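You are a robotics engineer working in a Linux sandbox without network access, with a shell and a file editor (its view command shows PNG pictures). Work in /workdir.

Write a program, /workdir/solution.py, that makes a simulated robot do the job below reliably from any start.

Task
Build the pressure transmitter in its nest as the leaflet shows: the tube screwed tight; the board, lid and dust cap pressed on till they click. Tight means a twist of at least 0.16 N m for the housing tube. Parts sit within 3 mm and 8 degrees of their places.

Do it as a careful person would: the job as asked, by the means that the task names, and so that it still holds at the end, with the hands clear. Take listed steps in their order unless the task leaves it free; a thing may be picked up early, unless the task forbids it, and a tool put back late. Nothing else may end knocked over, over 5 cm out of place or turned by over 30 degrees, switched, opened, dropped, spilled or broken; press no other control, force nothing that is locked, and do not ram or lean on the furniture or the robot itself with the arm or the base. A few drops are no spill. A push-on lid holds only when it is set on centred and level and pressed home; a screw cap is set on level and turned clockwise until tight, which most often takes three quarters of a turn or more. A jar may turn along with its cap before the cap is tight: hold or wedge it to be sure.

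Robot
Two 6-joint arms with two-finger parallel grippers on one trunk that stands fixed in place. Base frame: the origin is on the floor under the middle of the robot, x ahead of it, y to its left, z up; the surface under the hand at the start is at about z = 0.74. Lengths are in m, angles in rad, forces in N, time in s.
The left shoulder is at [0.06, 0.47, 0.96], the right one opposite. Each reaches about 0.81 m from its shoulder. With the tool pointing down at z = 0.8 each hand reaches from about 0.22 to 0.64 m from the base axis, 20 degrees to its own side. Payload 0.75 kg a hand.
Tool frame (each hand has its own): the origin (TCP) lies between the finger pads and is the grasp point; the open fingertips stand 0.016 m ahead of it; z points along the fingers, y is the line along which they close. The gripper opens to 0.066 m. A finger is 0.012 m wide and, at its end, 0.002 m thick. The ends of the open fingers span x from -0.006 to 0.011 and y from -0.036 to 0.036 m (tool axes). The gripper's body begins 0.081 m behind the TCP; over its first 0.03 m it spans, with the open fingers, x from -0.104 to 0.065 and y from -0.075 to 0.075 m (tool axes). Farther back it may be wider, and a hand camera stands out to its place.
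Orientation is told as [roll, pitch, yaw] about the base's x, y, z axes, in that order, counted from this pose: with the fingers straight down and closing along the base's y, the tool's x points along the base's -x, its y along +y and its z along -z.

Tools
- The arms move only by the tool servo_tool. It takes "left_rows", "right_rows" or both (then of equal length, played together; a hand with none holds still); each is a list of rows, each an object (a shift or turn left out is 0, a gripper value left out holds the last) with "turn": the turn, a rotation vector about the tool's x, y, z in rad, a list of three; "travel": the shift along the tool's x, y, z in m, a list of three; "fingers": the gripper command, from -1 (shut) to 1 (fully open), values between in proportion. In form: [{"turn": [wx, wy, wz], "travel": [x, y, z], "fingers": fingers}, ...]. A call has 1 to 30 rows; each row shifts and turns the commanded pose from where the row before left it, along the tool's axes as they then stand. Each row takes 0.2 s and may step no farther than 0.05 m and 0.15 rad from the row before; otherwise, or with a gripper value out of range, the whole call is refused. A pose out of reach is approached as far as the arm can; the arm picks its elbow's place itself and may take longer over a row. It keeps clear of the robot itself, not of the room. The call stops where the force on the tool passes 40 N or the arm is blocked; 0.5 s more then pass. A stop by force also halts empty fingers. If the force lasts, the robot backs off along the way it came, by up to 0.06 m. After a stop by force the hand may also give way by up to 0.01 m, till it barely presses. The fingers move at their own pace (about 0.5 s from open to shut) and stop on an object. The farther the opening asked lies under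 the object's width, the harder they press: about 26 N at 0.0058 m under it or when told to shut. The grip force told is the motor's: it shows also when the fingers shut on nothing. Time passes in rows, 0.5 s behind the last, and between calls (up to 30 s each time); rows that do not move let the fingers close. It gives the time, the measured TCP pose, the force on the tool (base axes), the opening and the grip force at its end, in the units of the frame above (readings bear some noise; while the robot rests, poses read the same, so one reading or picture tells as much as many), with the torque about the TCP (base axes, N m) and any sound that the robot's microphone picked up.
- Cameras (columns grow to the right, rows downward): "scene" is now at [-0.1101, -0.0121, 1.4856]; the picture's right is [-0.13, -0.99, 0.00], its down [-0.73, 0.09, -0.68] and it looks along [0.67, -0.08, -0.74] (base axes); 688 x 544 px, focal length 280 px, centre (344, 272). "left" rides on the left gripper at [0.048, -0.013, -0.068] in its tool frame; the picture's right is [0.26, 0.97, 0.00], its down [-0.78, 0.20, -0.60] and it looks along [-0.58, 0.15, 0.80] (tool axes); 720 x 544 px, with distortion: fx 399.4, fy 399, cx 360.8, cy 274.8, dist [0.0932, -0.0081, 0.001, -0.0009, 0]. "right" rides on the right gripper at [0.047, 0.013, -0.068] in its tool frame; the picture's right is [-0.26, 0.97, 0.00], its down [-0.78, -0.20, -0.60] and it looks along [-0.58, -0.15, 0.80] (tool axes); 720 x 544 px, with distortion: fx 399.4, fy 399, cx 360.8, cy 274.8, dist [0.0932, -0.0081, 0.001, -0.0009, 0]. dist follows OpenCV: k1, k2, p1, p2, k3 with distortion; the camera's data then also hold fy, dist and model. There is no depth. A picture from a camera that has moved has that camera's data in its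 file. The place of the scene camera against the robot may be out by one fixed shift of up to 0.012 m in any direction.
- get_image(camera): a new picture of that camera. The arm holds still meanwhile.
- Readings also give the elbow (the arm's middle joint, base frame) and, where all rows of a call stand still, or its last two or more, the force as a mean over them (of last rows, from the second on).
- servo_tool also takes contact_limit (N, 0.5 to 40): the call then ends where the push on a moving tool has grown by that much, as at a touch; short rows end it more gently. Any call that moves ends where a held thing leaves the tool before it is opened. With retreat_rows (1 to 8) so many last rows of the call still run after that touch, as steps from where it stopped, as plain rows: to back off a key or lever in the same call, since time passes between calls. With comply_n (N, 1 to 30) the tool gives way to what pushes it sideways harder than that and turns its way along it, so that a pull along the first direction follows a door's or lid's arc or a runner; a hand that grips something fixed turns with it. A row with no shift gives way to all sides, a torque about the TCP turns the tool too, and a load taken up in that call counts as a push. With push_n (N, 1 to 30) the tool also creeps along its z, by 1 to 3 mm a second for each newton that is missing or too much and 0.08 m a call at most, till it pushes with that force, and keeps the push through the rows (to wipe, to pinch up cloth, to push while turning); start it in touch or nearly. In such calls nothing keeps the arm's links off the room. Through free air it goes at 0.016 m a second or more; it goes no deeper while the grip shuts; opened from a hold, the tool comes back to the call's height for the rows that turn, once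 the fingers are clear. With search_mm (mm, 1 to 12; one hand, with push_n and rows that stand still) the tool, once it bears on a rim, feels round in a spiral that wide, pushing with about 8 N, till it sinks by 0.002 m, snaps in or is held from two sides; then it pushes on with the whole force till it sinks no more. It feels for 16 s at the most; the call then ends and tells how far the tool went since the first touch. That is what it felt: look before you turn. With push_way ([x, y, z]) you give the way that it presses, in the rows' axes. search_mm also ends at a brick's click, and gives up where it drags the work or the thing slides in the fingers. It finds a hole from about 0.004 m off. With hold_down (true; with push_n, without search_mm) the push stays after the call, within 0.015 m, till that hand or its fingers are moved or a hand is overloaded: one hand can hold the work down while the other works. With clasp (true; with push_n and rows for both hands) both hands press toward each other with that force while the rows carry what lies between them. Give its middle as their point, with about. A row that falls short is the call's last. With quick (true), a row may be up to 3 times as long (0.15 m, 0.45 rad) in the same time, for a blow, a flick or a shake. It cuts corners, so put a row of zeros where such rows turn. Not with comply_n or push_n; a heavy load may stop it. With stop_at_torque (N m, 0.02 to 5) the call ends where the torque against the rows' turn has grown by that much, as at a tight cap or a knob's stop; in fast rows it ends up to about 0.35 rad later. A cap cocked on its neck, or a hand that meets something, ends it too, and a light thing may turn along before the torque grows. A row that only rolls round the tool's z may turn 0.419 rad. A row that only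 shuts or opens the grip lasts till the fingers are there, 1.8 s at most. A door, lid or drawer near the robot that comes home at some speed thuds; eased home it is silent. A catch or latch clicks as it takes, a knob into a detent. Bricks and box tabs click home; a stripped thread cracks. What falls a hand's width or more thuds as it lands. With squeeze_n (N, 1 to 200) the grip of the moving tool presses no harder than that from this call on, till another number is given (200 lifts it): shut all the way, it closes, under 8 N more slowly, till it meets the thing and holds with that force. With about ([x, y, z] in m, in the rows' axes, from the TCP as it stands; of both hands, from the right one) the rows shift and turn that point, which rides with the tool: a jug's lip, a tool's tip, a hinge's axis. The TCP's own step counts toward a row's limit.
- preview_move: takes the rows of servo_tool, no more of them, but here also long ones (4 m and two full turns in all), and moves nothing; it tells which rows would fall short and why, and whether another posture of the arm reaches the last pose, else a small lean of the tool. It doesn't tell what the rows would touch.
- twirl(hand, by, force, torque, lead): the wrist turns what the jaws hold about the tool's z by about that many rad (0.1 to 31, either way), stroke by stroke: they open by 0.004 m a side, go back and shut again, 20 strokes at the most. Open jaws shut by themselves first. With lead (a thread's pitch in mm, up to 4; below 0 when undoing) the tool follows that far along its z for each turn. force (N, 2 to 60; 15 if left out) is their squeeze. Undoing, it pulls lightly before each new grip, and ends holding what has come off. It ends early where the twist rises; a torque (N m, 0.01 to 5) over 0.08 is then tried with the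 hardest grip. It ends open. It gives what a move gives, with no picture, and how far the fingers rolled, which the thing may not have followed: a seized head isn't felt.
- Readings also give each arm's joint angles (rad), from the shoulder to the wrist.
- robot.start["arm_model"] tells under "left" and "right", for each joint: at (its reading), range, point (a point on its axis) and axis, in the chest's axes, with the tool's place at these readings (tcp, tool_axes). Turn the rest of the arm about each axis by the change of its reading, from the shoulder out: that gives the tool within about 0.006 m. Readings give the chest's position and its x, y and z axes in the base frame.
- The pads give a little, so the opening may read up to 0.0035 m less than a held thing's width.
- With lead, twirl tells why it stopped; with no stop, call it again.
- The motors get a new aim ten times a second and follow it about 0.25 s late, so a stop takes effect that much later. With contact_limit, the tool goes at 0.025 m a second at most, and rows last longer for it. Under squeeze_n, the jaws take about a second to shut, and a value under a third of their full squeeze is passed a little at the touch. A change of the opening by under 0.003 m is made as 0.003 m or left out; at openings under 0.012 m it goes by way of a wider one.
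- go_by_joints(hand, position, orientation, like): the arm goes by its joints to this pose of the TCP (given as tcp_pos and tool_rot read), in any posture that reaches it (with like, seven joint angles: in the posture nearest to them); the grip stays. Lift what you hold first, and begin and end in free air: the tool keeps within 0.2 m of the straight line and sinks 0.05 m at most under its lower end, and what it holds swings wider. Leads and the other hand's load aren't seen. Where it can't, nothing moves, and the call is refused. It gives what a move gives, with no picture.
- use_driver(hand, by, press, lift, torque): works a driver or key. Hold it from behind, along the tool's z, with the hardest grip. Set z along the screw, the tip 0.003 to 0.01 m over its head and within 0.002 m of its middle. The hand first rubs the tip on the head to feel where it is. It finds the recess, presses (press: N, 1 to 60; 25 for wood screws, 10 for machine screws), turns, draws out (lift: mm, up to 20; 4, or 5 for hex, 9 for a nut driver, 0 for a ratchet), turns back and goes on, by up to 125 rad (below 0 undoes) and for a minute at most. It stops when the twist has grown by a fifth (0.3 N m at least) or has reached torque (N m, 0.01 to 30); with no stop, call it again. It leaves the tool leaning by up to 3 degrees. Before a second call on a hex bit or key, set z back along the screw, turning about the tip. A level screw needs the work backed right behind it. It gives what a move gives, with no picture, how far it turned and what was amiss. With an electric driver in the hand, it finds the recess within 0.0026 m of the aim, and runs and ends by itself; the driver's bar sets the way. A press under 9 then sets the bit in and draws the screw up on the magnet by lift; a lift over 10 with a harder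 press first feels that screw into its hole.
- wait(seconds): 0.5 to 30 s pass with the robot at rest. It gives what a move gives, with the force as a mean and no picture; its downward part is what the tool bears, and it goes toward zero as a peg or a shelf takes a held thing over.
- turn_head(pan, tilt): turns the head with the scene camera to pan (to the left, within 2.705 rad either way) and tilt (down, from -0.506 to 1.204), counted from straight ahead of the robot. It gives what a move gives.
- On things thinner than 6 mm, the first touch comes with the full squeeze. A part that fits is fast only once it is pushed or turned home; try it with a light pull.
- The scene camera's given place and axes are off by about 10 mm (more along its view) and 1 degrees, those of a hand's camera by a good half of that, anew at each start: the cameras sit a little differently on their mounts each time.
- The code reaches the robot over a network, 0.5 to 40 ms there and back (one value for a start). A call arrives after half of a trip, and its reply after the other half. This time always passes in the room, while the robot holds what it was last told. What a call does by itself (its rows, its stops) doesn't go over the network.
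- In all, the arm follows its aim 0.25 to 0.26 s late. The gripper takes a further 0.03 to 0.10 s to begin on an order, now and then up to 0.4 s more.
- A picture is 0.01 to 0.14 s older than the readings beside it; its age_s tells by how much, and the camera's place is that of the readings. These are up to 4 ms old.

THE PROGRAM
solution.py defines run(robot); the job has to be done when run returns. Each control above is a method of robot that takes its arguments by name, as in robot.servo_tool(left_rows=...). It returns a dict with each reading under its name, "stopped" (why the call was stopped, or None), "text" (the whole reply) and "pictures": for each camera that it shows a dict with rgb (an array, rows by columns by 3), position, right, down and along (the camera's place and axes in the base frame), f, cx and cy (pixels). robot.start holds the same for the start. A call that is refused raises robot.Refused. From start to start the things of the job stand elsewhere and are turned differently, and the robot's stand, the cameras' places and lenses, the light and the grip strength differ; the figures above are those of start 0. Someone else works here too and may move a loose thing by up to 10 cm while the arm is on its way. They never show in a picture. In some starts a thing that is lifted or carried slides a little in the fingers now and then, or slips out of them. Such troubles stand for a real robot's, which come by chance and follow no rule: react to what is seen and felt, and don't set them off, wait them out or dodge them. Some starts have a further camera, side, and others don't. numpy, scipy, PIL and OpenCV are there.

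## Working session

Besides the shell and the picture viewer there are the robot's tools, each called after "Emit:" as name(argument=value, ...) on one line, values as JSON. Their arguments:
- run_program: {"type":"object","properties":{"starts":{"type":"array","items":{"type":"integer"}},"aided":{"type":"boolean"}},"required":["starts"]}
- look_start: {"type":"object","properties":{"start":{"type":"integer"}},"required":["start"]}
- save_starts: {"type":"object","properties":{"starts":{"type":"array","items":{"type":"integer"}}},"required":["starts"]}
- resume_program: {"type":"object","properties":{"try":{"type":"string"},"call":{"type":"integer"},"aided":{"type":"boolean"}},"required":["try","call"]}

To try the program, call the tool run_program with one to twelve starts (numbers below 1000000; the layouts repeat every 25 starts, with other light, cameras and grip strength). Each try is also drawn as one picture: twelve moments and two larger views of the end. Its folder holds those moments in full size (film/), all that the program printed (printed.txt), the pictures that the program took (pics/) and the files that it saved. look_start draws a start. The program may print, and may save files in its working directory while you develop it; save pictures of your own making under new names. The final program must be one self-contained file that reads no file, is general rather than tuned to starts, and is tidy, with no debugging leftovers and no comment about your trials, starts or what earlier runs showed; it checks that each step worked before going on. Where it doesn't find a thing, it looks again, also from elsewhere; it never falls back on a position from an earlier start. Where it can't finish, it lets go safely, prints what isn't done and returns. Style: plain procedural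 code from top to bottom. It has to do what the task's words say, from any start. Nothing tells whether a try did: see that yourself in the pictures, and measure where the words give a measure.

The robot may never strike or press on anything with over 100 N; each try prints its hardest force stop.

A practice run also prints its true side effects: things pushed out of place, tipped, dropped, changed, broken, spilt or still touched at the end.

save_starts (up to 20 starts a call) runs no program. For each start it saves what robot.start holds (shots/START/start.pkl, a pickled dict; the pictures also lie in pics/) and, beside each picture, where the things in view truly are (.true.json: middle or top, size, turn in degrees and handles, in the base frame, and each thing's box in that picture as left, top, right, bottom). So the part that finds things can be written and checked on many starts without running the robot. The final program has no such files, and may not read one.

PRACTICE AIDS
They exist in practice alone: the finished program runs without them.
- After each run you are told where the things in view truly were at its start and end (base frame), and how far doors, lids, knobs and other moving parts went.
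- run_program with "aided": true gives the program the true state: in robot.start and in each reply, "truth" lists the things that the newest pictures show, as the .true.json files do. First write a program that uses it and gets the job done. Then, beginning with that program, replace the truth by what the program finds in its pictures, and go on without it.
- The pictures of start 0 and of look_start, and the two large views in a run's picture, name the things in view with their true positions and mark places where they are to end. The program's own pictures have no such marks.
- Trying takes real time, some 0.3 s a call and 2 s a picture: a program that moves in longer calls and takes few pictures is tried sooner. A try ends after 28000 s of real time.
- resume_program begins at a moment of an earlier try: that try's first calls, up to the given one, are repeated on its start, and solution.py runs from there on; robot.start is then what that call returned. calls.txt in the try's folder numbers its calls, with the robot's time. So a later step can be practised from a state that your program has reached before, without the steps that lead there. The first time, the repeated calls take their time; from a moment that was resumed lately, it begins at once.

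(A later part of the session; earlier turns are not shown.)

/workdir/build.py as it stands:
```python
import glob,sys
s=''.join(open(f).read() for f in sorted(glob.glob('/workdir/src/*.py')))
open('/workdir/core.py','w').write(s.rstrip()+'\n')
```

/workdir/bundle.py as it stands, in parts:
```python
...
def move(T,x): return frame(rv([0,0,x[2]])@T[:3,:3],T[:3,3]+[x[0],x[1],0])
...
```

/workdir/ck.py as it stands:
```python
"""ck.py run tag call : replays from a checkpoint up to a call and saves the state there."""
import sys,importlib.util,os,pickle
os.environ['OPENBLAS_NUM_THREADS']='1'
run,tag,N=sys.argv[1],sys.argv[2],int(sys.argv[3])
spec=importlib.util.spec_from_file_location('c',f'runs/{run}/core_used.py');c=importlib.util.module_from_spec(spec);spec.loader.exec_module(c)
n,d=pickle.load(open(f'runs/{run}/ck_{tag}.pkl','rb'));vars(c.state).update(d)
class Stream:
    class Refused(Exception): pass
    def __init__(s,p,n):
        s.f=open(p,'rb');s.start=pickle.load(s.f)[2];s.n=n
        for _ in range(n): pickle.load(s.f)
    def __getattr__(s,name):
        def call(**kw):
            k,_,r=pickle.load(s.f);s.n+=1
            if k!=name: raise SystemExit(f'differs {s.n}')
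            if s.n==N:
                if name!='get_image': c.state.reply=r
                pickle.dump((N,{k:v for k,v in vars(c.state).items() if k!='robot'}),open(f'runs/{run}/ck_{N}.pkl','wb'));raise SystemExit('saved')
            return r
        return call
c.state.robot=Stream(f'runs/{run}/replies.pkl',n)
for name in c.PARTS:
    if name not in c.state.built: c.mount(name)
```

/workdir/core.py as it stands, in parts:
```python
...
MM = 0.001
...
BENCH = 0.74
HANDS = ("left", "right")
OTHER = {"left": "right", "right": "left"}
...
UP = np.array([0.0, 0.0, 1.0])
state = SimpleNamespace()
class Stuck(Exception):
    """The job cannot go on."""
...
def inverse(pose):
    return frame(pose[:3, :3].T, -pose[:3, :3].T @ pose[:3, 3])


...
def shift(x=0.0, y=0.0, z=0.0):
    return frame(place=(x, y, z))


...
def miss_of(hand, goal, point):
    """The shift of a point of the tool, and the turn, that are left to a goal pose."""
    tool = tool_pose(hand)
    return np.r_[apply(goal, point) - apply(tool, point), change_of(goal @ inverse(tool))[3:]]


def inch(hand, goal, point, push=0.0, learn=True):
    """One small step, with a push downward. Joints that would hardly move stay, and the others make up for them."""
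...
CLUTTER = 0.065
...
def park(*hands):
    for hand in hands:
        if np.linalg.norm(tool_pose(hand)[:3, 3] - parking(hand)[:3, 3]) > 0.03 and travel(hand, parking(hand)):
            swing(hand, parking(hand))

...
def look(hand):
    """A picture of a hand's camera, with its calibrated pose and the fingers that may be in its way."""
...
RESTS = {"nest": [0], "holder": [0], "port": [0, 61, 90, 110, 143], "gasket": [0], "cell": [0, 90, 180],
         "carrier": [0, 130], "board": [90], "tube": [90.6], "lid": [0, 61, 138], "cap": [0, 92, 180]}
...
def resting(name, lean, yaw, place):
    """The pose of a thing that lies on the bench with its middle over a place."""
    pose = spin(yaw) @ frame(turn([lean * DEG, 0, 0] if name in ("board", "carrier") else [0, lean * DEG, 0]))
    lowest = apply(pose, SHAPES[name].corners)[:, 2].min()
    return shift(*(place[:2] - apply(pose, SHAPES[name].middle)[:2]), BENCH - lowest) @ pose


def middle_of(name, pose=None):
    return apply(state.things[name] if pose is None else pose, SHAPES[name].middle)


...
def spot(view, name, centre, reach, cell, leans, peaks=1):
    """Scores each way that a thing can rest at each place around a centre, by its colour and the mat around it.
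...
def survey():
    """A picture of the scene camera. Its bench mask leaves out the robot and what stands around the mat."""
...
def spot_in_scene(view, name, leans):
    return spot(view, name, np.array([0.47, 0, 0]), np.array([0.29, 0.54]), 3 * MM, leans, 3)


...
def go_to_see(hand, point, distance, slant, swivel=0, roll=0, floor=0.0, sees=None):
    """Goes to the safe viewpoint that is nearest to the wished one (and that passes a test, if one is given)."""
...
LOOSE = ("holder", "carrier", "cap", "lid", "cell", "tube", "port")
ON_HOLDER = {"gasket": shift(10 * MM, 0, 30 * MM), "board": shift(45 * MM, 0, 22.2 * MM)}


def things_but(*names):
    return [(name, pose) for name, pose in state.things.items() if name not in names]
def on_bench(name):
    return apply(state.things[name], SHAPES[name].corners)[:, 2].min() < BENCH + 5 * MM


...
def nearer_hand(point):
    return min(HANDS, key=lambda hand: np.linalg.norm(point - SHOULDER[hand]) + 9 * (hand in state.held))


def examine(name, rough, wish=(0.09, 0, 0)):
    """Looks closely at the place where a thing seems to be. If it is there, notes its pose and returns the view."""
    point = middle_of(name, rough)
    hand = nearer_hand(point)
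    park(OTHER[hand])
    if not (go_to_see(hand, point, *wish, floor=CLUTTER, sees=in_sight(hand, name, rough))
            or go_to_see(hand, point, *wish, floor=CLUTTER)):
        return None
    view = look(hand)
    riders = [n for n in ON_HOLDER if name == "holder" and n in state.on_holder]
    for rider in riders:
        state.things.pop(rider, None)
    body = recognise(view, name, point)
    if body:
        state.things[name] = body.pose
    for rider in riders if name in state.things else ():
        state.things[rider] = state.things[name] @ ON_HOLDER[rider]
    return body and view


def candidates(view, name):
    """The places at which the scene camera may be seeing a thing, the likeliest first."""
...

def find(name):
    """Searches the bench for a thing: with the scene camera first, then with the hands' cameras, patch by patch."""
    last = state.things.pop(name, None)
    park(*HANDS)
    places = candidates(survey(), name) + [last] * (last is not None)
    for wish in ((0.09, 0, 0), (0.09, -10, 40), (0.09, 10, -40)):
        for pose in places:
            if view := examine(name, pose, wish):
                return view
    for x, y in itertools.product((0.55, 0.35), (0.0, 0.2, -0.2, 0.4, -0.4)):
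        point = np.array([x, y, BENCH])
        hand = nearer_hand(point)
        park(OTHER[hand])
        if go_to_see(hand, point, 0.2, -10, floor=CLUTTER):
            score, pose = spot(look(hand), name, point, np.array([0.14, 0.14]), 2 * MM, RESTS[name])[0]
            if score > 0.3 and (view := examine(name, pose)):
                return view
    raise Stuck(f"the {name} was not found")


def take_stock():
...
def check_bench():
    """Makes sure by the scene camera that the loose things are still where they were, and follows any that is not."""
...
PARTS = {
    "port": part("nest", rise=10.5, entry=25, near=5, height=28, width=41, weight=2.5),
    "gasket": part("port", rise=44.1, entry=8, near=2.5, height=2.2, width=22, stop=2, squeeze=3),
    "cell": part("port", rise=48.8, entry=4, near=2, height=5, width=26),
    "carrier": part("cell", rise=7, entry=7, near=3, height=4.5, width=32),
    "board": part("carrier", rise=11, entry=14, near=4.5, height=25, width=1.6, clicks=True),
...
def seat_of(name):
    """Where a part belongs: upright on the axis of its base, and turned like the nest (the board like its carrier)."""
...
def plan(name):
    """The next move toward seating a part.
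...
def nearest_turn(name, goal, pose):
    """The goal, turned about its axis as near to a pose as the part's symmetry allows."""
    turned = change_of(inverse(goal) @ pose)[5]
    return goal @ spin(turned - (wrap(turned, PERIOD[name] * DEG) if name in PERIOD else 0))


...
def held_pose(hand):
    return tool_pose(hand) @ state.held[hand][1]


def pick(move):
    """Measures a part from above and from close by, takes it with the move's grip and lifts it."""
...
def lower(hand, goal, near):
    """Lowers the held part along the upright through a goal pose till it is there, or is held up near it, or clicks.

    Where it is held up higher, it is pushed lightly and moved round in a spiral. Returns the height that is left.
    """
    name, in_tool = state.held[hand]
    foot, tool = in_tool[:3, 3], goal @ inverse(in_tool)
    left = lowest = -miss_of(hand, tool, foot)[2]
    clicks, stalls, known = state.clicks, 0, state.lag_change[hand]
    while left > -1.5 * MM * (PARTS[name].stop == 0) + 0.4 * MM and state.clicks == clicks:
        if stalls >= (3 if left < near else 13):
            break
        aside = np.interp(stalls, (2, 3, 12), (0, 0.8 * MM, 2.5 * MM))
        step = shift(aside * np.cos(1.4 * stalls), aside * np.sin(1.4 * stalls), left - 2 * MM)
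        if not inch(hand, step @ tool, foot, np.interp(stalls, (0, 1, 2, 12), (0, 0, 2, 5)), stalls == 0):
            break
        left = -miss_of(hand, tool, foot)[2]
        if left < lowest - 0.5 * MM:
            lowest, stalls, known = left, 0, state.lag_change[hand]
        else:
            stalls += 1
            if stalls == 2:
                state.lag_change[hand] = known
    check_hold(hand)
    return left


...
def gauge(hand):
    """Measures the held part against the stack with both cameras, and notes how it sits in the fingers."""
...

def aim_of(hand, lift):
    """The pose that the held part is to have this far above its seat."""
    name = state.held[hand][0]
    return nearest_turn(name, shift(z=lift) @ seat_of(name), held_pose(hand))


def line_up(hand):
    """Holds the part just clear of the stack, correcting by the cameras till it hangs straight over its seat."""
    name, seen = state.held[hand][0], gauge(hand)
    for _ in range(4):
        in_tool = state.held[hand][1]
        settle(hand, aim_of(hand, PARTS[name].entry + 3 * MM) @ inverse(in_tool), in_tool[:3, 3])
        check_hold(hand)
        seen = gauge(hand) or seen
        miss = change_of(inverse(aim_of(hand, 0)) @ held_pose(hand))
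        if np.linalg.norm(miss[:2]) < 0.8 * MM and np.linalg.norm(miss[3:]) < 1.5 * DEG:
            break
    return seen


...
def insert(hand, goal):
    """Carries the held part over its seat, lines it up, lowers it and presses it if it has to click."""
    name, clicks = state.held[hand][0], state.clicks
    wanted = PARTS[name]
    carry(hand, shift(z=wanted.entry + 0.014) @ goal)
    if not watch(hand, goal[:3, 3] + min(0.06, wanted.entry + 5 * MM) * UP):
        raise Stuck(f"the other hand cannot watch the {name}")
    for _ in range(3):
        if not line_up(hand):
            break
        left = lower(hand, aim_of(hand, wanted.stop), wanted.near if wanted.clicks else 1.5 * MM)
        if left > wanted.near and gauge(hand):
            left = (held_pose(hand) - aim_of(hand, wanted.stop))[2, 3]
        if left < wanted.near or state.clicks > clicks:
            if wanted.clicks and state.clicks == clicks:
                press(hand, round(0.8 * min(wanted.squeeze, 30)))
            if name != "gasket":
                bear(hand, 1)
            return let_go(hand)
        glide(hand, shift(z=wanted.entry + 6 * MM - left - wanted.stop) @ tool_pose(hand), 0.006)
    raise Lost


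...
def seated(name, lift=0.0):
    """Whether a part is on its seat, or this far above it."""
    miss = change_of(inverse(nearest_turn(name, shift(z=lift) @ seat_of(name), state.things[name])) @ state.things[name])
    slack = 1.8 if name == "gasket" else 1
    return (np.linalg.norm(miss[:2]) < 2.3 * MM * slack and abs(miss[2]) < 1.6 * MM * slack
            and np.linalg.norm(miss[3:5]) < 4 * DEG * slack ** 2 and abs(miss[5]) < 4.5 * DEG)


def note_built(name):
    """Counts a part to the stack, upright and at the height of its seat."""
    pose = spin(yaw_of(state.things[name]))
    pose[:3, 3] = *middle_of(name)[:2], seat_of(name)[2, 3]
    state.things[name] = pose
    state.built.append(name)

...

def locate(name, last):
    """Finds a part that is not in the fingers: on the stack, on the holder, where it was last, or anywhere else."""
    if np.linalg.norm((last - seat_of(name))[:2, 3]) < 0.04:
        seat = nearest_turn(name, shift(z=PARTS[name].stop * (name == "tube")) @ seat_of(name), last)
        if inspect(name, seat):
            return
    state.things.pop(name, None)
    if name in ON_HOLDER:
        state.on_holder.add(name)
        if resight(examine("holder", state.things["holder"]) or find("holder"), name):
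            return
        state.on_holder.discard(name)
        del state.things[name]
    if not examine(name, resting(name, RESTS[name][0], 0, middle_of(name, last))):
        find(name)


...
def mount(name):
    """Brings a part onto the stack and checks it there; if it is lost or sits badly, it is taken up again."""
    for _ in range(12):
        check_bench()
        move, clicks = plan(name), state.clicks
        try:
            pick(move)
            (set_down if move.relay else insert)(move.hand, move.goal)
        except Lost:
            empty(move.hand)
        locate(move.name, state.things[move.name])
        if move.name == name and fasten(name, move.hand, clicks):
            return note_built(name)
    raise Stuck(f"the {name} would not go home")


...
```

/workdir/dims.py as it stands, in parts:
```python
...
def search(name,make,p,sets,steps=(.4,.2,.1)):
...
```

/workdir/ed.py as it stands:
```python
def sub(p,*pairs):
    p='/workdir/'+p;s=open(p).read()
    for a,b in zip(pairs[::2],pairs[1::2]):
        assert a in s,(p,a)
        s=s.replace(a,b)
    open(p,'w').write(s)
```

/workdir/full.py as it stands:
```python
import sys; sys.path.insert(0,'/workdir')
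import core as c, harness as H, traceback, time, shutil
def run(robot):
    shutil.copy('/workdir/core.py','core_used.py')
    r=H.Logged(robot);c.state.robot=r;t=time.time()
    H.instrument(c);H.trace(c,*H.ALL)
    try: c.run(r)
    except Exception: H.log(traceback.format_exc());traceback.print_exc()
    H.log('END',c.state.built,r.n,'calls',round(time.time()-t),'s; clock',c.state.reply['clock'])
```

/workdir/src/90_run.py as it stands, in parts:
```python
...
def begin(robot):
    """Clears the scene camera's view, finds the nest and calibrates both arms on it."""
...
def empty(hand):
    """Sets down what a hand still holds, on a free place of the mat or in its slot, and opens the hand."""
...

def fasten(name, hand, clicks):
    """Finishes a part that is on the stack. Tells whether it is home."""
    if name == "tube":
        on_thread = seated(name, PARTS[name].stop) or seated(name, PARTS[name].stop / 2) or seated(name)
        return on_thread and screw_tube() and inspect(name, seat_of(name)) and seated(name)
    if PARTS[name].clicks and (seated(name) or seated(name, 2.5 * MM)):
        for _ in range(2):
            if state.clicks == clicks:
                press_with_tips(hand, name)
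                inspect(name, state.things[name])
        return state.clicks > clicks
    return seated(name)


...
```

```bash
cd /workdir && python3 - <<'E'
from ed import sub
sub('src/80_handle.py','''    """Lowers the held part along the upright through a goal pose till it is there, or is held up near it, or clicks.

    Where it is held up higher, it is pushed lightly and moved round in a spiral. Returns the height that is left.
    """
''','''    """Lowers the held part along the upright through a goal pose, and returns the height that is left.

    It ends at the goal, at a click, where the part slides off to the side, or where it is held up: near the goal
    at once, higher up only after a light push.
    """
''','''        if stalls >= (3 if left < near else 13):
            break
        aside = np.interp(stalls, (2, 3, 12), (0, 0.8 * MM, 2.5 * MM))
        step = shift(aside * np.cos(1.4 * stalls), aside * np.sin(1.4 * stalls), left - 2 * MM)
        if not inch(hand, step @ tool, foot, np.interp(stalls, (0, 1, 2, 12), (0, 0, 2, 5)), stalls == 0):
            break
''','''        if stalls >= (3 if left < near else 5):
            break
        if not inch(hand, shift(z=left - 2 * MM) @ tool, foot, (0, 0, 2, 3, 4)[stalls], stalls == 0):
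            break
        if stalls > 1 and np.linalg.norm(miss_of(hand, tool, foot)[:2]) > 3.5 * MM:
            stalls = 5
''')
sub('src/80_handle.py','''        if stalls > 1 and np.linalg.norm(miss_of(hand, tool, foot)[:2]) > 3.5 * MM:
            stalls = 5
        left = -miss_of(hand, tool, foot)[2]
        if left < lowest - 0.5 * MM:
''','''        miss = miss_of(hand, tool, foot)
        left = -miss[2]
        if stalls > 1 and np.linalg.norm(miss[:2]) > 3.5 * MM:
            break
        if left < lowest - 0.5 * MM:
''')
sub('src/82_insert.py','''def aim_of(hand, lift):
    """The pose that the held part is to have this far above its seat."""
    name = state.held[hand][0]
    return nearest_turn(name, shift(z=lift) @ seat_of(name), held_pose(hand))


def line_up(hand):
''','''def aim_of(hand, lift, aside):
    """The pose that the held part is to have this far above and beside its seat."""
    name = state.held[hand][0]
    return nearest_turn(name, seat_of(name) @ shift(*aside, lift), held_pose(hand))


def line_up(hand, aside):
''','aim_of(hand, PARTS[name].entry + 3 * MM) @','aim_of(hand, PARTS[name].entry + 3 * MM, aside) @','inverse(aim_of(hand, 0))','inverse(aim_of(hand, 0, aside))',
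'''    """Carries the held part over its seat, lines it up, lowers it and presses it if it has to click."""
''','''    """Carries the held part over its seat, lines it up, lowers it and presses it if it has to click.

    Where it is held up on the way, it is lifted and tried again a little to one side.
    """
''','''    for _ in range(3):
        if not line_up(hand):
            break
        left = lower(hand, aim_of(hand, wanted.stop), wanted.near if wanted.clicks else 1.5 * MM)
        if left > wanted.near and gauge(hand):
            left = (held_pose(hand) - aim_of(hand, wanted.stop))[2, 3]
''','''    for aside in 1.3 * MM * np.array([(0, 0), (0, 0), (-1, 0), (1, 0), (0, -1), (0, 1), (-1, -1), (1, 1), (0, 0)]):
        if not line_up(hand, aside):
            break
        left = lower(hand, aim_of(hand, wanted.stop, aside), wanted.near if wanted.clicks else 1.5 * MM)
        if left > wanted.near and gauge(hand):
            left = (held_pose(hand) - aim_of(hand, wanted.stop, aside))[2, 3]
''')
sub('src/45_colour.py','np.array([0.29, 0.54])','np.array([0.29, 0.63])')
sub('src/60_find.py','''def examine(name, rough, wish=(0.09, 0, 0)):''','''def examine(name, rough, wish=VIEWPOINTS[0]):''',
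'''ON_HOLDER = {"gasket": shift(10 * MM, 0, 30 * MM), "board": shift(45 * MM, 0, 22.2 * MM)}
''','''ON_HOLDER = {"gasket": shift(10 * MM, 0, 30 * MM), "board": shift(45 * MM, 0, 22.2 * MM)}
# The distance, slant and swivel from which a hand looks at a thing.
VIEWPOINTS = ((0.09, 0, 0), (0.09, -10, 40), (0.09, 10, -40))
''','''def find(name):
    """Searches the bench for a thing: with the scene camera first, then with the hands' cameras, patch by patch."""
    last = state.things.pop(name, None)
    park(*HANDS)
    places = candidates(survey(), name) + [last] * (last is not None)
    for wish in ((0.09, 0, 0), (0.09, -10, 40), (0.09, 10, -40)):
        for pose in places:
            if view := examine(name, pose, wish):
                return view
    for x, y in itertools.product((0.55, 0.35), (0.0, 0.2, -0.2, 0.4, -0.4)):
        point = np.array([x, y, BENCH])
        hand = nearer_hand(point)
        park(OTHER[hand])
        if go_to_see(hand, point, 0.2, -10, floor=CLUTTER):
            score, pose = spot(look(hand), name, point, np.array([0.14, 0.14]), 2 * MM, RESTS[name])[0]
            if score > 0.3 and (view := examine(name, pose)):
                return view
    raise Stuck(f"the {name} was not found")
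''','''def scan(name, point, wish):
    """Looks over the patch round a point with a hand's camera, and examines what seems to be the thing."""
    hand = nearer_hand(point)
    park(OTHER[hand])
    if not go_to_see(hand, point, 0.2, -10, wish[2], floor=CLUTTER):
        return None
    score, pose = spot(look(hand), name, point, np.array([0.14, 0.14]), 2 * MM, RESTS[name])[0]
    return examine(name, pose, wish) if score > 0.3 else None


def find(name, last=None):
    """Searches for a thing: where the scene camera points, round its last place, then over the bench patch by patch."""
    last = state.things.pop(name, last)
    park(*HANDS)
    places = candidates(survey(), name)
    for wish in VIEWPOINTS:
        for pose in places:
            if view := examine(name, pose, wish):
                return view
        if last is not None and (view := scan(name, middle_of(name, last) * [1, 1, 0] + BENCH * UP, wish)):
            return view
    for x, y in itertools.product((0.55, 0.33), (0.0, 0.2, -0.2, 0.4, -0.4, 0.6, -0.6)):
        if view := scan(name, np.array([x, y, BENCH]), VIEWPOINTS[0]):
            return view
    raise Stuck(f"the {name} was not found")
''')
sub('src/90_run.py','def locate(name, last):','def locate(name, last, wish):','''    if not examine(name, resting(name, RESTS[name][0], 0, middle_of(name, last))):
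        find(name)
''','''    if not examine(name, resting(name, RESTS[name][0], 0, middle_of(name, last)), wish):
        find(name, last)
''','''    for _ in range(12):
        check_bench()''','''    for wish in VIEWPOINTS * 4:
        check_bench()''','locate(move.name, state.things[move.name])','locate(move.name, state.things[move.name], wish)')
E
python3 build.py; grep -n "def mount" -A18 core.py
```

```text
1822:def mount(name):
1823-    """Brings a part onto the stack and checks it there; if it is lost or sits badly, it is taken up again."""
1824-    for wish in VIEWPOINTS * 4:
1825-        check_bench()
1826-        move, clicks = plan(name), state.clicks
1827-        try:
1828-            pick(move)
1829-            (set_down if move.relay else insert)(move.hand, move.goal)
1830-        except Lost:
1831-            empty(move.hand)
1832-        locate(move.name, state.things[move.name], wish)
1833-        if move.name == name and fasten(name, move.hand, clicks):
1834-            return note_built(name)
1835-    raise Stuck(f"the {name} would not go home")
1836-
1837-
1838-def run(robot):
1839-    try:
1840-        begin(robot)
```

```bash
cd /workdir && grep -h "inspect  False" runs/03[139]*/log.txt runs/04[13]*/log.txt | cut -c1-150; python3 - <<'E'
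import glob,re,collections,numpy as np
S=collections.defaultdict(list);G=collections.defaultdict(list)
for f in glob.glob('/workdir/runs/039*/log.txt')+glob.glob('/workdir/runs/04[13]*/log.txt'):
    part=None
    for l in open(f):
        w=l.split()
        if len(w)>2 and w[1]=='plan': part=w[2]
        m=re.search(r'inspect  True (\w+) rel \[(.*?)\] sup ([\d.]+)',l)
        if m: S[m[1]].append([float(x) for x in m[2].split()]+[float(m[3])])
        m=re.search(r'gauge .* sup ([\d.]+)',l)
        if m: G[part].append(float(m[1]))
np.set_printoptions(precision=2,suppress=True,linewidth=200)
for k,v in S.items():
    v=np.array(v);print(k,len(v),'min',v.min(0),'max',v.max(0),'gauge sup min',np.sort(G[k])[:3])
E
```

```text
port 17 min [ -0.5  -0.5  -0.5  -3.2  -1.3 -13.5   0.7] max [ 0.3  0.4 -0.3  3.5  6.   6.9  0.8] gauge sup min [0.66 0.66 0.68]
gasket 17 min [ -0.5   -0.5   -0.1  -57.6  -10.5   -0.     0.65] max [ 0.3  0.4  0.7 10.1  4.2  0.1  1. ] gauge sup min [0.93 0.94 0.94]
cell 17 min [-0.1 -0.3  0.1 -7.6 -8.4  0.   0.8] max [0.4 0.5 0.5 5.8 2.8 0.  1. ] gauge sup min [0.9  0.9  0.92]
carrier 17 min [ -0.6   -0.5   -0.4   -7.1   -3.6  -37.1    0.85] max [ 0.7   0.7  -0.   13.9   4.1  37.1   0.92] gauge sup min [0.64 0.65 0.66]
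board 17 min [ -0.1   -0.6    0.1  -24.9   -5.9   -7.7    0.67] max [0.1  0.1  0.6  5.6  7.2  4.5  0.89] gauge sup min [0.76 0.79 0.79]
tube 32 min [-0.4  -0.6  -0.2  -6.8  -7.7   0.    0.82] max [ 0.5   0.5   4.6  10.3   3.9   0.    0.91] gauge sup min [0.51 0.54 0.55]
lid 16 min [ -0.3    0.     0.    -1.1  -10.6    0.     0.86] max [-0.    0.2   0.2   6.3   4.5   0.    0.96] gauge sup min [0.62 0.63 0.63]
cap 24 min [ -0.2   -0.3    0.2  -22.   -34.     0.     0.77] max [ 0.4   0.2   1.5  11.2  -7.6   0.2   0.99] gauge sup min [0.65 0.83 0.84]
```

```bash
cd /workdir && python3 - <<'E'
s=open('src/90_run.py').read()
i=s.index('def mount(name):')
s=s[:i]+'''def check_stack(wish):
    """Looks at the top of the stack while that is still loose. A part that has left its seat has to be mounted again."""
    if state.built and state.built[-1] in ("port", "gasket", "cell", "carrier"):
        name = state.built.pop()
        last = state.things[name]
        try:
            locate(name, last, wish)
        except Stuck:
            state.things[name] = last
        if seated(name):
            note_built(name)


def mount(name, wish):
    """Makes one move toward mounting a part, and looks at what came of it."""
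    check_bench()
    move, clicks, lost = plan(name), state.clicks, False
    try:
        pick(move)
        (set_down if move.relay else insert)(move.hand, move.goal)
    except Lost:
        lost = move.hand in state.held
        empty(move.hand)
    locate(move.name, state.things[move.name], wish)
    if move.name == name and fasten(name, clicks):
        note_built(name)
    elif lost and on_bench(move.name):
        check_stack(wish)


def missing():
    return [name for name in PARTS if name not in state.built]


def run(robot):
    try:
        begin(robot)
        take_stock()
        for wish in VIEWPOINTS * 12:
            if missing():
                mount(missing()[0], wish)
    except (Stuck, robot.Refused) as reason:
        print(f"Stopped: {reason}.")
        for hand in list(state.held):
            empty(hand)
    park(*HANDS)
    print(f"Not done: {', '.join(missing())}." if missing() else "The transmitter is built.")
'''
s=s.replace('def fasten(name, hand, clicks):','def fasten(name, clicks):')
s=s.replace("elif lost and on_bench(move.name):","elif lost and np.linalg.norm((state.things[move.name] - seat_of(name))[:2, 3]) > 0.03:")
open('src/90_run.py','w').write(s)
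E
python3 build.py; sed -i 's/for name in c.PARTS:\n//' grab.py; python3 - <<'E'
import re
for f in('grab.py','ck.py'):
    s=open('/workdir/'+f).read()
    s=re.sub(r"( *)for name in c.PARTS:\n *if name not in c.state.built: c.mount\(name\)",lambda m:f"{m[1]}for i in range(len(c.state.built)+len(c.state.relays),40):\n{m[1]}    if c.missing(): c.mount(c.missing()[0],c.VIEWPOINTS[i%3])",s)
    open('/workdir/'+f,'w').write(s)
E
cp full.py solution.py
```

```text
(no output)
```

Emit:
run_program(starts=[18,69,75,76,77,78,79,82,91,92], aided=true)

```text
start 18: the program ran to its end; ended at 1016 s after 680 calls; force stops 0; side effects: none; picture: runs/046_start18/film.png
truly, at the start (base frame, m): pressure port middle [0.358, 0.097, 0.766], turned -75.0 degrees; sealing gasket middle [0.575, 0.107, 0.772], turned -83.0 degrees; measuring cell middle [0.489, -0.234, 0.747], turned 164.0 degrees; board carrier middle [0.482, 0.163, 0.752], turned 139.0 degrees; circuit board middle [0.58, 0.072, 0.781], turned -83.0 degrees; housing tube middle [0.554, -0.027, 0.761], turned 24.0 degrees; connector lid middle [0.502, -0.167, 0.754], turned -40.0 degrees; dust cap middle [0.568, -0.111, 0.748], turned 100.0 degrees; parts holder middle [0.574, 0.117, 0.757], turned -83.0 degrees
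truly, at the end (base frame, m): pressure port middle [0.45, -0.05, 0.777], turned -32.0 degrees; housing tube middle [0.45, -0.05, 0.825], turned 173.0 degrees; connector lid middle [0.45, -0.05, 0.873], turned -25.0 degrees; dust cap middle [0.45, -0.05, 0.885], turned 120.0 degrees; parts holder middle [0.574, 0.117, 0.757], turned -83.0 degrees; transmitter leaflet middle [0.764, -0.069, 0.873], turned -95.0 degrees
Traceback (most recent call last):
  File "solution.py", line 7, in run
    try: c.run(r)
         ~~~~~^^^
  File "/workdir/core.py", line 1862, in run
    mount(missing()[0], wish)
    ~~~~~^^^^^^^^^^^^^^^^^^^^
  File "/workdir/core.py", line 1846, in mount
    if move.name == name and fasten(name, clicks):
                             ~~~~~~^^^^^^^^^^^^^^
  File "/workdir/harness.py", line 103, in g
    try: r=f(*a,**k)
           ~^^^^^^^^
  File "/workdir/core.py", line 1816, in fasten
    press_with_tips(hand, name)
                    ^^^^
NameError: name 'hand' is not defined

start 69: the program ran to its end; ended at 1229 s after 822 calls; force stops 0; side effects: none; picture: runs/046_start69/film.png
truly, at the start (base frame, m): pressure port middle [0.316, 0.06, 0.766], turned -44.0 degrees; sealing gasket middle [0.462, -0.007, 0.772], turned -68.0 degrees; measuring cell middle [0.605, 0.105, 0.747], turned 4.0 degrees; board carrier middle [0.566, 0.015, 0.752], turned 113.0 degrees; circuit board middle [0.475, -0.04, 0.781], turned -68.0 degrees; housing tube middle [0.531, -0.298, 0.76], turned 5.0 degrees; connector lid middle [0.362, -0.141, 0.754], turned 60.0 degrees; dust cap middle [0.45, -0.513, 0.748], turned -92.0 degrees; parts holder middle [0.458, 0.002, 0.757], turned -68.0 degrees
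truly, at the end (base frame, m): pressure port middle [0.5, -0.2, 0.777], turned -32.0 degrees; housing tube middle [0.5, -0.2, 0.825], turned -47.0 degrees; connector lid middle [0.5, -0.2, 0.873], turned 45.0 degrees; dust cap middle [0.5, -0.2, 0.885], turned -67.0 degrees; parts holder middle [0.46, 0.002, 0.757], turned -67.0 degrees; transmitter leaflet middle [0.739, -0.265, 0.873], turned -95.0 degrees
Traceback (most recent call last):
  File "solution.py", line 7, in run
    try: c.run(r)
         ~~~~~^^^
  File "/workdir/core.py", line 1862, in run
    mount(missing()[0], wish)
    ~~~~~^^^^^^^^^^^^^^^^^^^^
  File "/workdir/core.py", line 1846, in mount
    if move.name == name and fasten(name, clicks):
                             ~~~~~~^^^^^^^^^^^^^^
  File "/workdir/harness.py", line 103, in g
    try: r=f(*a,**k)
           ~^^^^^^^^
  File "/workdir/core.py", line 1816, in fasten
    press_with_tips(hand, name)
                    ^^^^
NameError: name 'hand' is not defined

start 75: the program ran to its end; ended at 1144 s after 750 calls; force stops 0; side effects: none; picture: runs/046_start75/film.png
truly, at the start (base frame, m): pressure port middle [0.354, 0.103, 0.766], turned 108.0 degrees; sealing gasket middle [0.497, 0.217, 0.772], turned -84.0 degrees; measuring cell middle [0.35, 0.226, 0.747], turned -161.0 degrees; board carrier middle [0.388, -0.038, 0.752], turned 143.0 degrees; circuit board middle [0.501, 0.182, 0.781], turned -84.0 degrees; housing tube middle [0.398, -0.266, 0.761], turned 33.0 degrees; connector lid middle [0.479, -0.174, 0.754], turned -147.0 degrees; dust cap middle [0.555, -0.16, 0.748], turned -34.0 degrees; parts holder middle [0.496, 0.227, 0.757], turned -84.0 degrees
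truly, at the end (base frame, m): pressure port middle [0.45, 0.0, 0.777], turned 88.0 degrees; housing tube middle [0.45, 0.0, 0.825], turned 178.0 degrees; connector lid middle [0.45, 0.0, 0.873], turned -131.0 degrees; dust cap middle [0.45, 0.0, 0.885], turned -32.0 degrees; parts holder middle [0.496, 0.227, 0.757], turned -84.0 degrees; transmitter leaflet middle [0.748, -0.083, 0.873], turned -85.0 degrees
Traceback (most recent call last):
  File "solution.py", line 7, in run
    try: c.run(r)
         ~~~~~^^^
  File "/workdir/core.py", line 1862, in run
    mount(missing()[0], wish)
    ~~~~~^^^^^^^^^^^^^^^^^^^^
  File "/workdir/core.py", line 1846, in mount
    if move.name == name and fasten(name, clicks):
                             ~~~~~~^^^^^^^^^^^^^^
  File "/workdir/harness.py", line 103, in g
    try: r=f(*a,**k)
           ~^^^^^^^^
  File "/workdir/core.py", line 1816, in fasten
    press_with_tips(hand, name)
                    ^^^^
NameError: name 'hand' is not defined

start 76: the program ran to its end; ended at 1001 s after 666 calls; force stops 0; side effects: none; picture: runs/046_start76/film.png
truly, at the start (base frame, m): pressure port middle [0.543, 0.083, 0.766], turned -62.0 degrees; sealing gasket middle [0.438, 0.134, 0.772], turned -91.0 degrees; measuring cell middle [0.451, 0.256, 0.747], turned -76.0 degrees; board carrier middle [0.513, -0.044, 0.752], turned 55.0 degrees; circuit board middle [0.438, 0.099, 0.781], turned -91.0 degrees; housing tube middle [0.414, -0.259, 0.761], turned -66.0 degrees; connector lid middle [0.445, -0.16, 0.754], turned 113.0 degrees; dust cap middle [0.515, -0.115, 0.748], turned 138.0 degrees; parts holder middle [0.438, 0.144, 0.757], turned -91.0 degrees; transmitter leaflet middle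 [0.712, -0.105, 0.873], turned -88.0 degrees
truly, at the end (base frame, m): pressure port middle [0.45, 0.0, 0.777], turned -31.0 degrees; housing tube middle [0.45, 0.0, 0.825], turned -121.0 degrees; connector lid middle [0.45, 0.0, 0.873], turned 114.0 degrees; dust cap middle [0.45, 0.0, 0.885], turned 151.0 degrees; parts holder middle [0.439, 0.143, 0.757], turned -90.0 degrees; transmitter leaflet middle [0.712, -0.105, 0.873], turned -88.0 degrees
Traceback (most recent call last):
  File "solution.py", line 7, in run
    try: c.run(r)
         ~~~~~^^^
  File "/workdir/core.py", line 1862, in run
    mount(missing()[0], wish)
    ~~~~~^^^^^^^^^^^^^^^^^^^^
  File "/workdir/core.py", line 1846, in mount
    if move.name == name and fasten(name, clicks):
                             ~~~~~~^^^^^^^^^^^^^^
  File "/workdir/harness.py", line 103, in g
    try: r=f(*a,**k)
           ~^^^^^^^^
  File "/workdir/core.py", line 1816, in fasten
    press_with_tips(hand, name)
                    ^^^^
NameError: name 'hand' is not defined

start 77: the program ran to its end; ended at 1019 s after 671 calls; force stops 0; side effects: none; picture: runs/046_start77/film.png
truly, at the start (base frame, m): pressure port middle [0.399, 0.102, 0.766], turned 15.0 degrees; sealing gasket middle [0.501, 0.256, 0.772], turned -81.0 degrees; measuring cell middle [0.607, 0.18, 0.747], turned -77.0 degrees; board carrier middle [0.558, 0.077, 0.752], turned 55.0 degrees; circuit board middle [0.507, 0.221, 0.781], turned -81.0 degrees; housing tube middle [0.565, -0.004, 0.761], turned -27.0 degrees; connector lid middle [0.518, -0.179, 0.754], turned 6.0 degrees; dust cap middle [0.447, -0.019, 0.748], turned -178.0 degrees; parts holder middle [0.5, 0.266, 0.757], turned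 -81.0 degrees
truly, at the end (base frame, m): pressure port middle [0.5, 0.1, 0.777], turned 28.0 degrees; housing tube middle [0.5, 0.1, 0.825], turned 83.0 degrees; connector lid middle [0.5, 0.1, 0.873], turned 93.0 degrees; dust cap middle [0.5, 0.1, 0.885], turned 178.0 degrees; parts holder middle [0.5, 0.266, 0.757], turned -80.0 degrees; transmitter leaflet middle [0.799, 0.089, 0.873], turned -79.0 degrees
Traceback (most recent call last):
  File "solution.py", line 7, in run
    try: c.run(r)
         ~~~~~^^^
  File "/workdir/core.py", line 1862, in run
    mount(missing()[0], wish)
    ~~~~~^^^^^^^^^^^^^^^^^^^^
  File "/workdir/core.py", line 1846, in mount
    if move.name == name and fasten(name, clicks):
                             ~~~~~~^^^^^^^^^^^^^^
  File "/workdir/harness.py", line 103, in g
    try: r=f(*a,**k)
           ~^^^^^^^^
  File "/workdir/core.py", line 1816, in fasten
    press_with_tips(hand, name)
                    ^^^^
NameError: name 'hand' is not defined

start 78: the program ran to its end; ended at 1036 s after 686 calls; force stops 0; side effects: none; picture: runs/046_start78/film.png
truly, at the start (base frame, m): pressure port middle [0.434, 0.228, 0.766], turned 107.0 degrees; sealing gasket middle [0.327, 0.066, 0.772], turned -106.0 degrees; measuring cell middle [0.476, -0.009, 0.747], turned 17.0 degrees; board carrier middle [0.577, 0.052, 0.752], turned -95.0 degrees; circuit board middle [0.318, 0.032, 0.781], turned -106.0 degrees; housing tube middle [0.547, -0.25, 0.761], turned 15.0 degrees; connector lid middle [0.384, -0.267, 0.754], turned -139.0 degrees; dust cap middle [0.446, -0.287, 0.748], turned -92.0 degrees; parts holder middle [0.33, 0.076, 0.757], turned -106.0 degrees
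truly, at the end (base frame, m): pressure port middle [0.45, -0.1, 0.777], turned 88.0 degrees; housing tube middle [0.45, -0.1, 0.825], turned 137.0 degrees; connector lid middle [0.45, -0.1, 0.873], turned -124.0 degrees; dust cap middle [0.45, -0.1, 0.885], turned -91.0 degrees; parts holder middle [0.329, 0.075, 0.757], turned -106.0 degrees; transmitter leaflet middle [0.753, -0.076, 0.873], turned -90.0 degrees
Traceback (most recent call last):
  File "solution.py", line 7, in run
    try: c.run(r)
         ~~~~~^^^
  File "/workdir/core.py", line 1862, in run
    mount(missing()[0], wish)
    ~~~~~^^^^^^^^^^^^^^^^^^^^
  File "/workdir/core.py", line 1846, in mount
    if move.name == name and fasten(name, clicks):
                             ~~~~~~^^^^^^^^^^^^^^
  File "/workdir/harness.py", line 103, in g
    try: r=f(*a,**k)
           ~^^^^^^^^
  File "/workdir/core.py", line 1816, in fasten
    press_with_tips(hand, name)
                    ^^^^
NameError: name 'hand' is not defined

start 79: the program ran to its end; ended at 1066 s after 731 calls; force stops 0; side effects: none; picture: runs/046_start79/film.png
truly, at the start (base frame, m): pressure port middle [0.465, 0.31, 0.766], turned 5.0 degrees; sealing gasket middle [0.556, 0.259, 0.772], turned -84.0 degrees; measuring cell middle [0.65, 0.239, 0.747], turned 136.0 degrees; board carrier middle [0.558, 0.391, 0.752], turned -36.0 degrees; circuit board middle [0.559, 0.224, 0.781], turned -84.0 degrees; housing tube middle [0.474, 0.115, 0.761], turned -97.0 degrees; connector lid middle [0.375, -0.188, 0.754], turned 160.0 degrees; dust cap middle [0.607, -0.261, 0.748], turned -76.0 degrees; parts holder middle [0.555, 0.269, 0.757], turned -84.0 degrees
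truly, at the end (base frame, m): pressure port middle [0.55, 0.05, 0.777], turned 149.0 degrees; housing tube middle [0.55, 0.05, 0.825], turned 109.0 degrees; connector lid middle [0.55, 0.05, 0.873], turned -92.0 degrees; dust cap middle [0.55, 0.05, 0.883], turned 1.0 degrees; parts holder middle [0.556, 0.269, 0.757], turned -84.0 degrees
The transmitter is built.

start 82: the program ran to its end; ended at 1322 s after 933 calls; force stops 0; side effects: none; picture: runs/046_start82/film.png
truly, at the start (base frame, m): pressure port middle [0.615, 0.15, 0.766], turned -97.0 degrees; sealing gasket middle [0.428, 0.161, 0.772], turned -119.0 degrees; measuring cell middle [0.417, 0.324, 0.747], turned -4.0 degrees; board carrier middle [0.52, 0.343, 0.752], turned -170.0 degrees; circuit board middle [0.411, 0.13, 0.781], turned -119.0 degrees; housing tube middle [0.601, -0.031, 0.761], turned 73.0 degrees; connector lid middle [0.515, -0.127, 0.754], turned -12.0 degrees; dust cap middle [0.31, -0.178, 0.748], turned 73.0 degrees; parts holder middle [0.433, 0.169, 0.757], turned -119.0 degrees
truly, at the end (base frame, m): pressure port middle [0.5, 0.0, 0.777], turned -151.0 degrees; housing tube middle [0.5, 0.0, 0.825], turned -127.0 degrees; connector lid middle [0.5, 0.0, 0.873], turned 2.0 degrees; dust cap middle [0.5, 0.0, 0.883], turned 118.0 degrees; parts holder middle [0.433, 0.169, 0.757], turned -120.0 degrees
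The transmitter is built.

start 91: the program ran to its end; ended at 930 s after 610 calls; force stops 0; side effects: none; picture: runs/046_start91/film.png
truly, at the start (base frame, m): pressure port middle [0.571, -0.173, 0.766], turned -157.0 degrees; sealing gasket middle [0.354, 0.075, 0.772], turned -83.0 degrees; measuring cell middle [0.57, 0.122, 0.747], turned 149.0 degrees; board carrier middle [0.454, 0.102, 0.752], turned -54.0 degrees; circuit board middle [0.359, 0.04, 0.781], turned -83.0 degrees; housing tube middle [0.606, -0.301, 0.761], turned 165.0 degrees; connector lid middle [0.356, -0.185, 0.754], turned -57.0 degrees; dust cap middle [0.344, -0.066, 0.748], turned -40.0 degrees; parts holder middle [0.353, 0.085, 0.757], turned -83.0 degrees
truly, at the end (base frame, m): pressure port middle [0.45, -0.1, 0.777], turned -152.0 degrees; housing tube middle [0.45, -0.1, 0.825], turned 148.0 degrees; connector lid middle [0.45, -0.1, 0.873], turned -57.0 degrees; dust cap middle [0.45, -0.1, 0.883], turned -58.0 degrees; parts holder middle [0.354, 0.085, 0.757], turned -82.0 degrees
The transmitter is built.

start 92: the program ran to its end; ended at 287 s after 175 calls; force stops 4, the hardest at 40 N; side effects: none; picture: runs/046_start92/film.png
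truly, at the start (base frame, m): pressure port middle [0.361, 0.093, 0.766], turned 148.0 degrees; sealing gasket middle [0.436, 0.138, 0.772], turned -90.0 degrees; measuring cell middle [0.351, -0.153, 0.747], turned -167.0 degrees; board carrier middle [0.371, 0.018, 0.752], turned -91.0 degrees; circuit board middle [0.436, 0.103, 0.781], turned -90.0 degrees; housing tube middle [0.508, -0.144, 0.761], turned -146.0 degrees; connector lid middle [0.467, -0.243, 0.754], turned 19.0 degrees; dust cap middle [0.53, -0.042, 0.748], turned 138.0 degrees; parts holder middle [0.436, 0.148, 0.757], turned -90.0 degrees; transmitter leaflet middle [0.704, -0.1, 0.873], turned -91.0 degrees
truly, at the end (base frame, m): pressure port middle [0.339, 0.053, 0.766], turned 148.0 degrees; sealing gasket middle [0.436, 0.138, 0.772], turned -90.0 degrees; measuring cell middle [0.351, -0.153, 0.747], turned -167.0 degrees; board carrier middle [0.371, 0.018, 0.752], turned -91.0 degrees; circuit board middle [0.436, 0.103, 0.781], turned -90.0 degrees; housing tube middle [0.508, -0.144, 0.761], turned -146.0 degrees; connector lid middle [0.467, -0.243, 0.754], turned 19.0 degrees; dust cap middle [0.345, -0.056, 0.748], turned 156.0 degrees; parts holder middle [0.436, 0.148, 0.757], turned -90.0 degrees
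Stopped: there is no free way for the port.
Not done: port, gasket, cell, carrier, board, tube, lid, cap.
```

```bash
cd /workdir && python3 - <<'E'
from ed import sub
sub('src/90_run.py','def fasten(name, clicks):','def fasten(name, hand, clicks):','fasten(name, clicks):\n        note','fasten(name, move.hand, clicks):\n        note')
E
cat >> build.py <<'E'
import symtable,builtins,ast
top=symtable.symtable(s,'core','exec');known={x.get_name() for x in top.get_symbols() if x.is_assigned() or x.is_imported() or x.is_namespace()}|set(dir(builtins));used=set()
def walk(t):
    for x in t.get_symbols():
        if x.is_global() and x.is_referenced():
            used.add(x.get_name())
            if x.get_name() not in known: print('UNDEFINED',t.get_name(),x.get_name())
        if t.get_type()=='function' and x.is_local() and not x.is_referenced() and not x.get_name().startswith(('_','.')) and not any(x.get_name() in [y.get_name() for y in k.get_symbols()] for k in t.get_children()): print('unused local',t.get_name(),x.get_name())
    for k in t.get_children(): walk(k)
walk(top)
for n in known-set(dir(builtins))-used-{'run'}: print('unused',n)
tree=ast.parse(s);fs={f.name:f.args for f in tree.body if isinstance(f,ast.FunctionDef)}
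for x in ast.walk(tree):
    if isinstance(x,ast.Call) and isinstance(x.func,ast.Name) and x.func.id in fs and not any(isinstance(a,ast.Starred) for a in x.args):
        a=fs[x.func.id];n=len(x.args)+len(x.keywords)
        if n<len(a.args)-len(a.defaults) or (len(x.args)>len(a.args) and not a.vararg): print('ARGS',x.func.id,x.lineno)
for i,l in enumerate(s.split('\n')):
    if len(l)>120: print('long',i+1,len(l))
E
python3 build.py; grep -v " inch " runs/046_start92/log.txt | cut -c1-220 | tail -50
```

```text
unused local lathe at
unused local lathe a
unused local along_edges gap
unused local finger_poses tool
unused local finger_poses width
unused local height_map skip
unused local edge_rates across
unused local edge_rates here
unused local fit camera_spread
unused local from_above pixels
unused local go_to_see point
unused local go_to_see distance
unused local go_to_see slant
unused local go_to_see swivel
unused local go_to_see roll
unused local seat_camera edge
unused local things_but names
unused local sees eye
unused local free_rests lean
unused local sees eye
unused local press_with_tips top
unused local plan_strokes top
unused local plan_strokes slant
long 828 122
long 1105 124
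long 1255 122
long 1674 121
long 1823 121
tube     [ 0.51 -0.14  0.76] [-3.51 -2.41 -1.69] lean 91.0/91 dyaw 88.8
lid      [ 0.47 -0.24  0.75] [-4.83 -2.51 -0.41] lean 0.1/0 dyaw -0.0
cap      [ 0.53 -0.04  0.75] [-3.62 -2.76 -0.22] lean 0.0/0 dyaw -0.0
holder   [0.44 0.15 0.76] [-1.82 -1.47 -1.68] lean 0.2/0 dyaw -0.2
== checkpoint stock after call 63
66 plan   cap cost 2.74 right relay True q [ 0.73  1.04  0.91  0.02  0.88 -0.06] [ 1.    0.63  1.74 -0.15  0.47  0.33] w18 skew 0.00
69 resight   cap True [526.96 -45.   747.81] lean 0 TRUE [530 -42 748] yaw 138.0 tilt 0
71 resight   cap True [526.75 -45.08 747.63] lean 0 TRUE [530 -42 748] yaw 138.0 tilt 0
77 bear right True (0,) z[526.64 -45.85 767.81] F[9.2, 7.9, -1.6] twist 0.02 w29.0
77 settle right True 5 calls [ 0.1  0.8 -0.3  1.1 -0.7 -0.5]
81 bear right True (0,) z[527.   -46.3  745.43] F[2.4, 2.5, -2.9] twist -0.02 w29.0
91 bear right True (0,) z[526.3  -46.03 745.37] F[-3.0, -2.1, -1.2] twist 0.02 w29.0
93 bear right True (0,) z[526.51 -45.83 745.68] F[1.0, 1.6, -0.8] twist 0.06 w29.0
93 settle right True 15 calls [ 0.2  0.8  0.1  3.7  1.  -0.8]
94 set_fingers right True -> 17.2 14.2N
95 pick right  
103 lower right  6 calls left 2.3
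104 bear right True (0.5,) z[340.46 -59.11 744.56] F[3.8, 4.5, -2.1] twist -0.06 w17.2
106 set_down right  
109 examine   cap True [341.36 -58.31 747.82] lean 0 TRUE [345 -56 748] yaw 156.0 tilt 0
112 plan   port cost 5.39 right relay False q [ 1.08  1.14  0.61 -0.01  1.18  0.09] [ 0.81  0.82  1.21  0.06  0.91 -0.27] w41 skew 0.00
115 resight   port True [359.54  92.01 764.15] lean 0 TRUE [361  93 766] yaw 148.0 tilt 0
117 resight   port True [359.62  91.9  764.51] lean 0 TRUE [361  93 766] yaw 148.0 tilt 0
121 bear right True (0,) z[359.36  92.23 800.7 ] F[-3.5, -8.0, -3.0] twist 0.01 w52.0
125 bear right True (0,) z[359.97  92.96 804.52] F[-2.9, -6.3, -1.0] twist -0.02 w52.0
129 bear right True (0,) z[358.56  90.39 798.8 ] F[-2.8, -4.8, -3.4] twist 0.03 w52.0
131 bear right True (0,) z[359.73  91.53 797.83] F[9.4, 18.0, -1.6] twist -0.02 w52.0
138 bear right True (0,) z[358.79  91.65 798.93] F[8.6, 14.7, -1.9] twist 0.03 w52.0
140 bear right True (0,) z[358.82  90.32 796.1 ] F[10.2, 19.5, -2.6] twist 0.05 w52.0
142 bear right True (0,) z[360.21  92.47 801.07] F[7.4, 14.7, 0.0] twist 0.04 w52.0
142 settle right True 24 calls [-0.6 -0.6  1.6 -1.4  2.2 -2.1]
158 bear right True (0,) z[358.88  91.27 762.14] F[8.3, 16.1, -3.4] twist 0.00 w52.0
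162 bear right True (0,) z[360.11  93.67 767.74] F[-6.8, -10.2, 0.1] twist -0.01 w52.0
165 settle right True 22 calls [ 0.7  0.5  3.   0.5 -1.3 -1.1]
166 set_fingers right True -> 40.7 24.9N
167 pick right  
168 play right False stopped in row 3 (right hand): the force on the tool passed its limit at 40 N (the readings are from after the
168 travel right False 
168 insert right RAISED Stuck('there is no free way for the port') w40.7
169 play right False stopped in row 4 (right hand): the force on the tool passed its limit at 40 N (the readings are from after the
169 travel right False 
169 set_down right RAISED Stuck('there is no free way for the port') w40.7
170 play right False stopped in row 4 (right hand): the force on the tool passed its limit at 40 N (the readings are from after the
170 travel right False 
170 set_down right RAISED Stuck('there is no free way for the port') w40.7
171 play right False stopped in row 4 (right hand): the force on the tool passed its limit at 40 N (the readings are from after the
171 travel right False 
171 set_down right RAISED Stuck('there is no free way for the port') w40.7
173 empty right  
END [] 175 calls 355 s; clock 286.6
```

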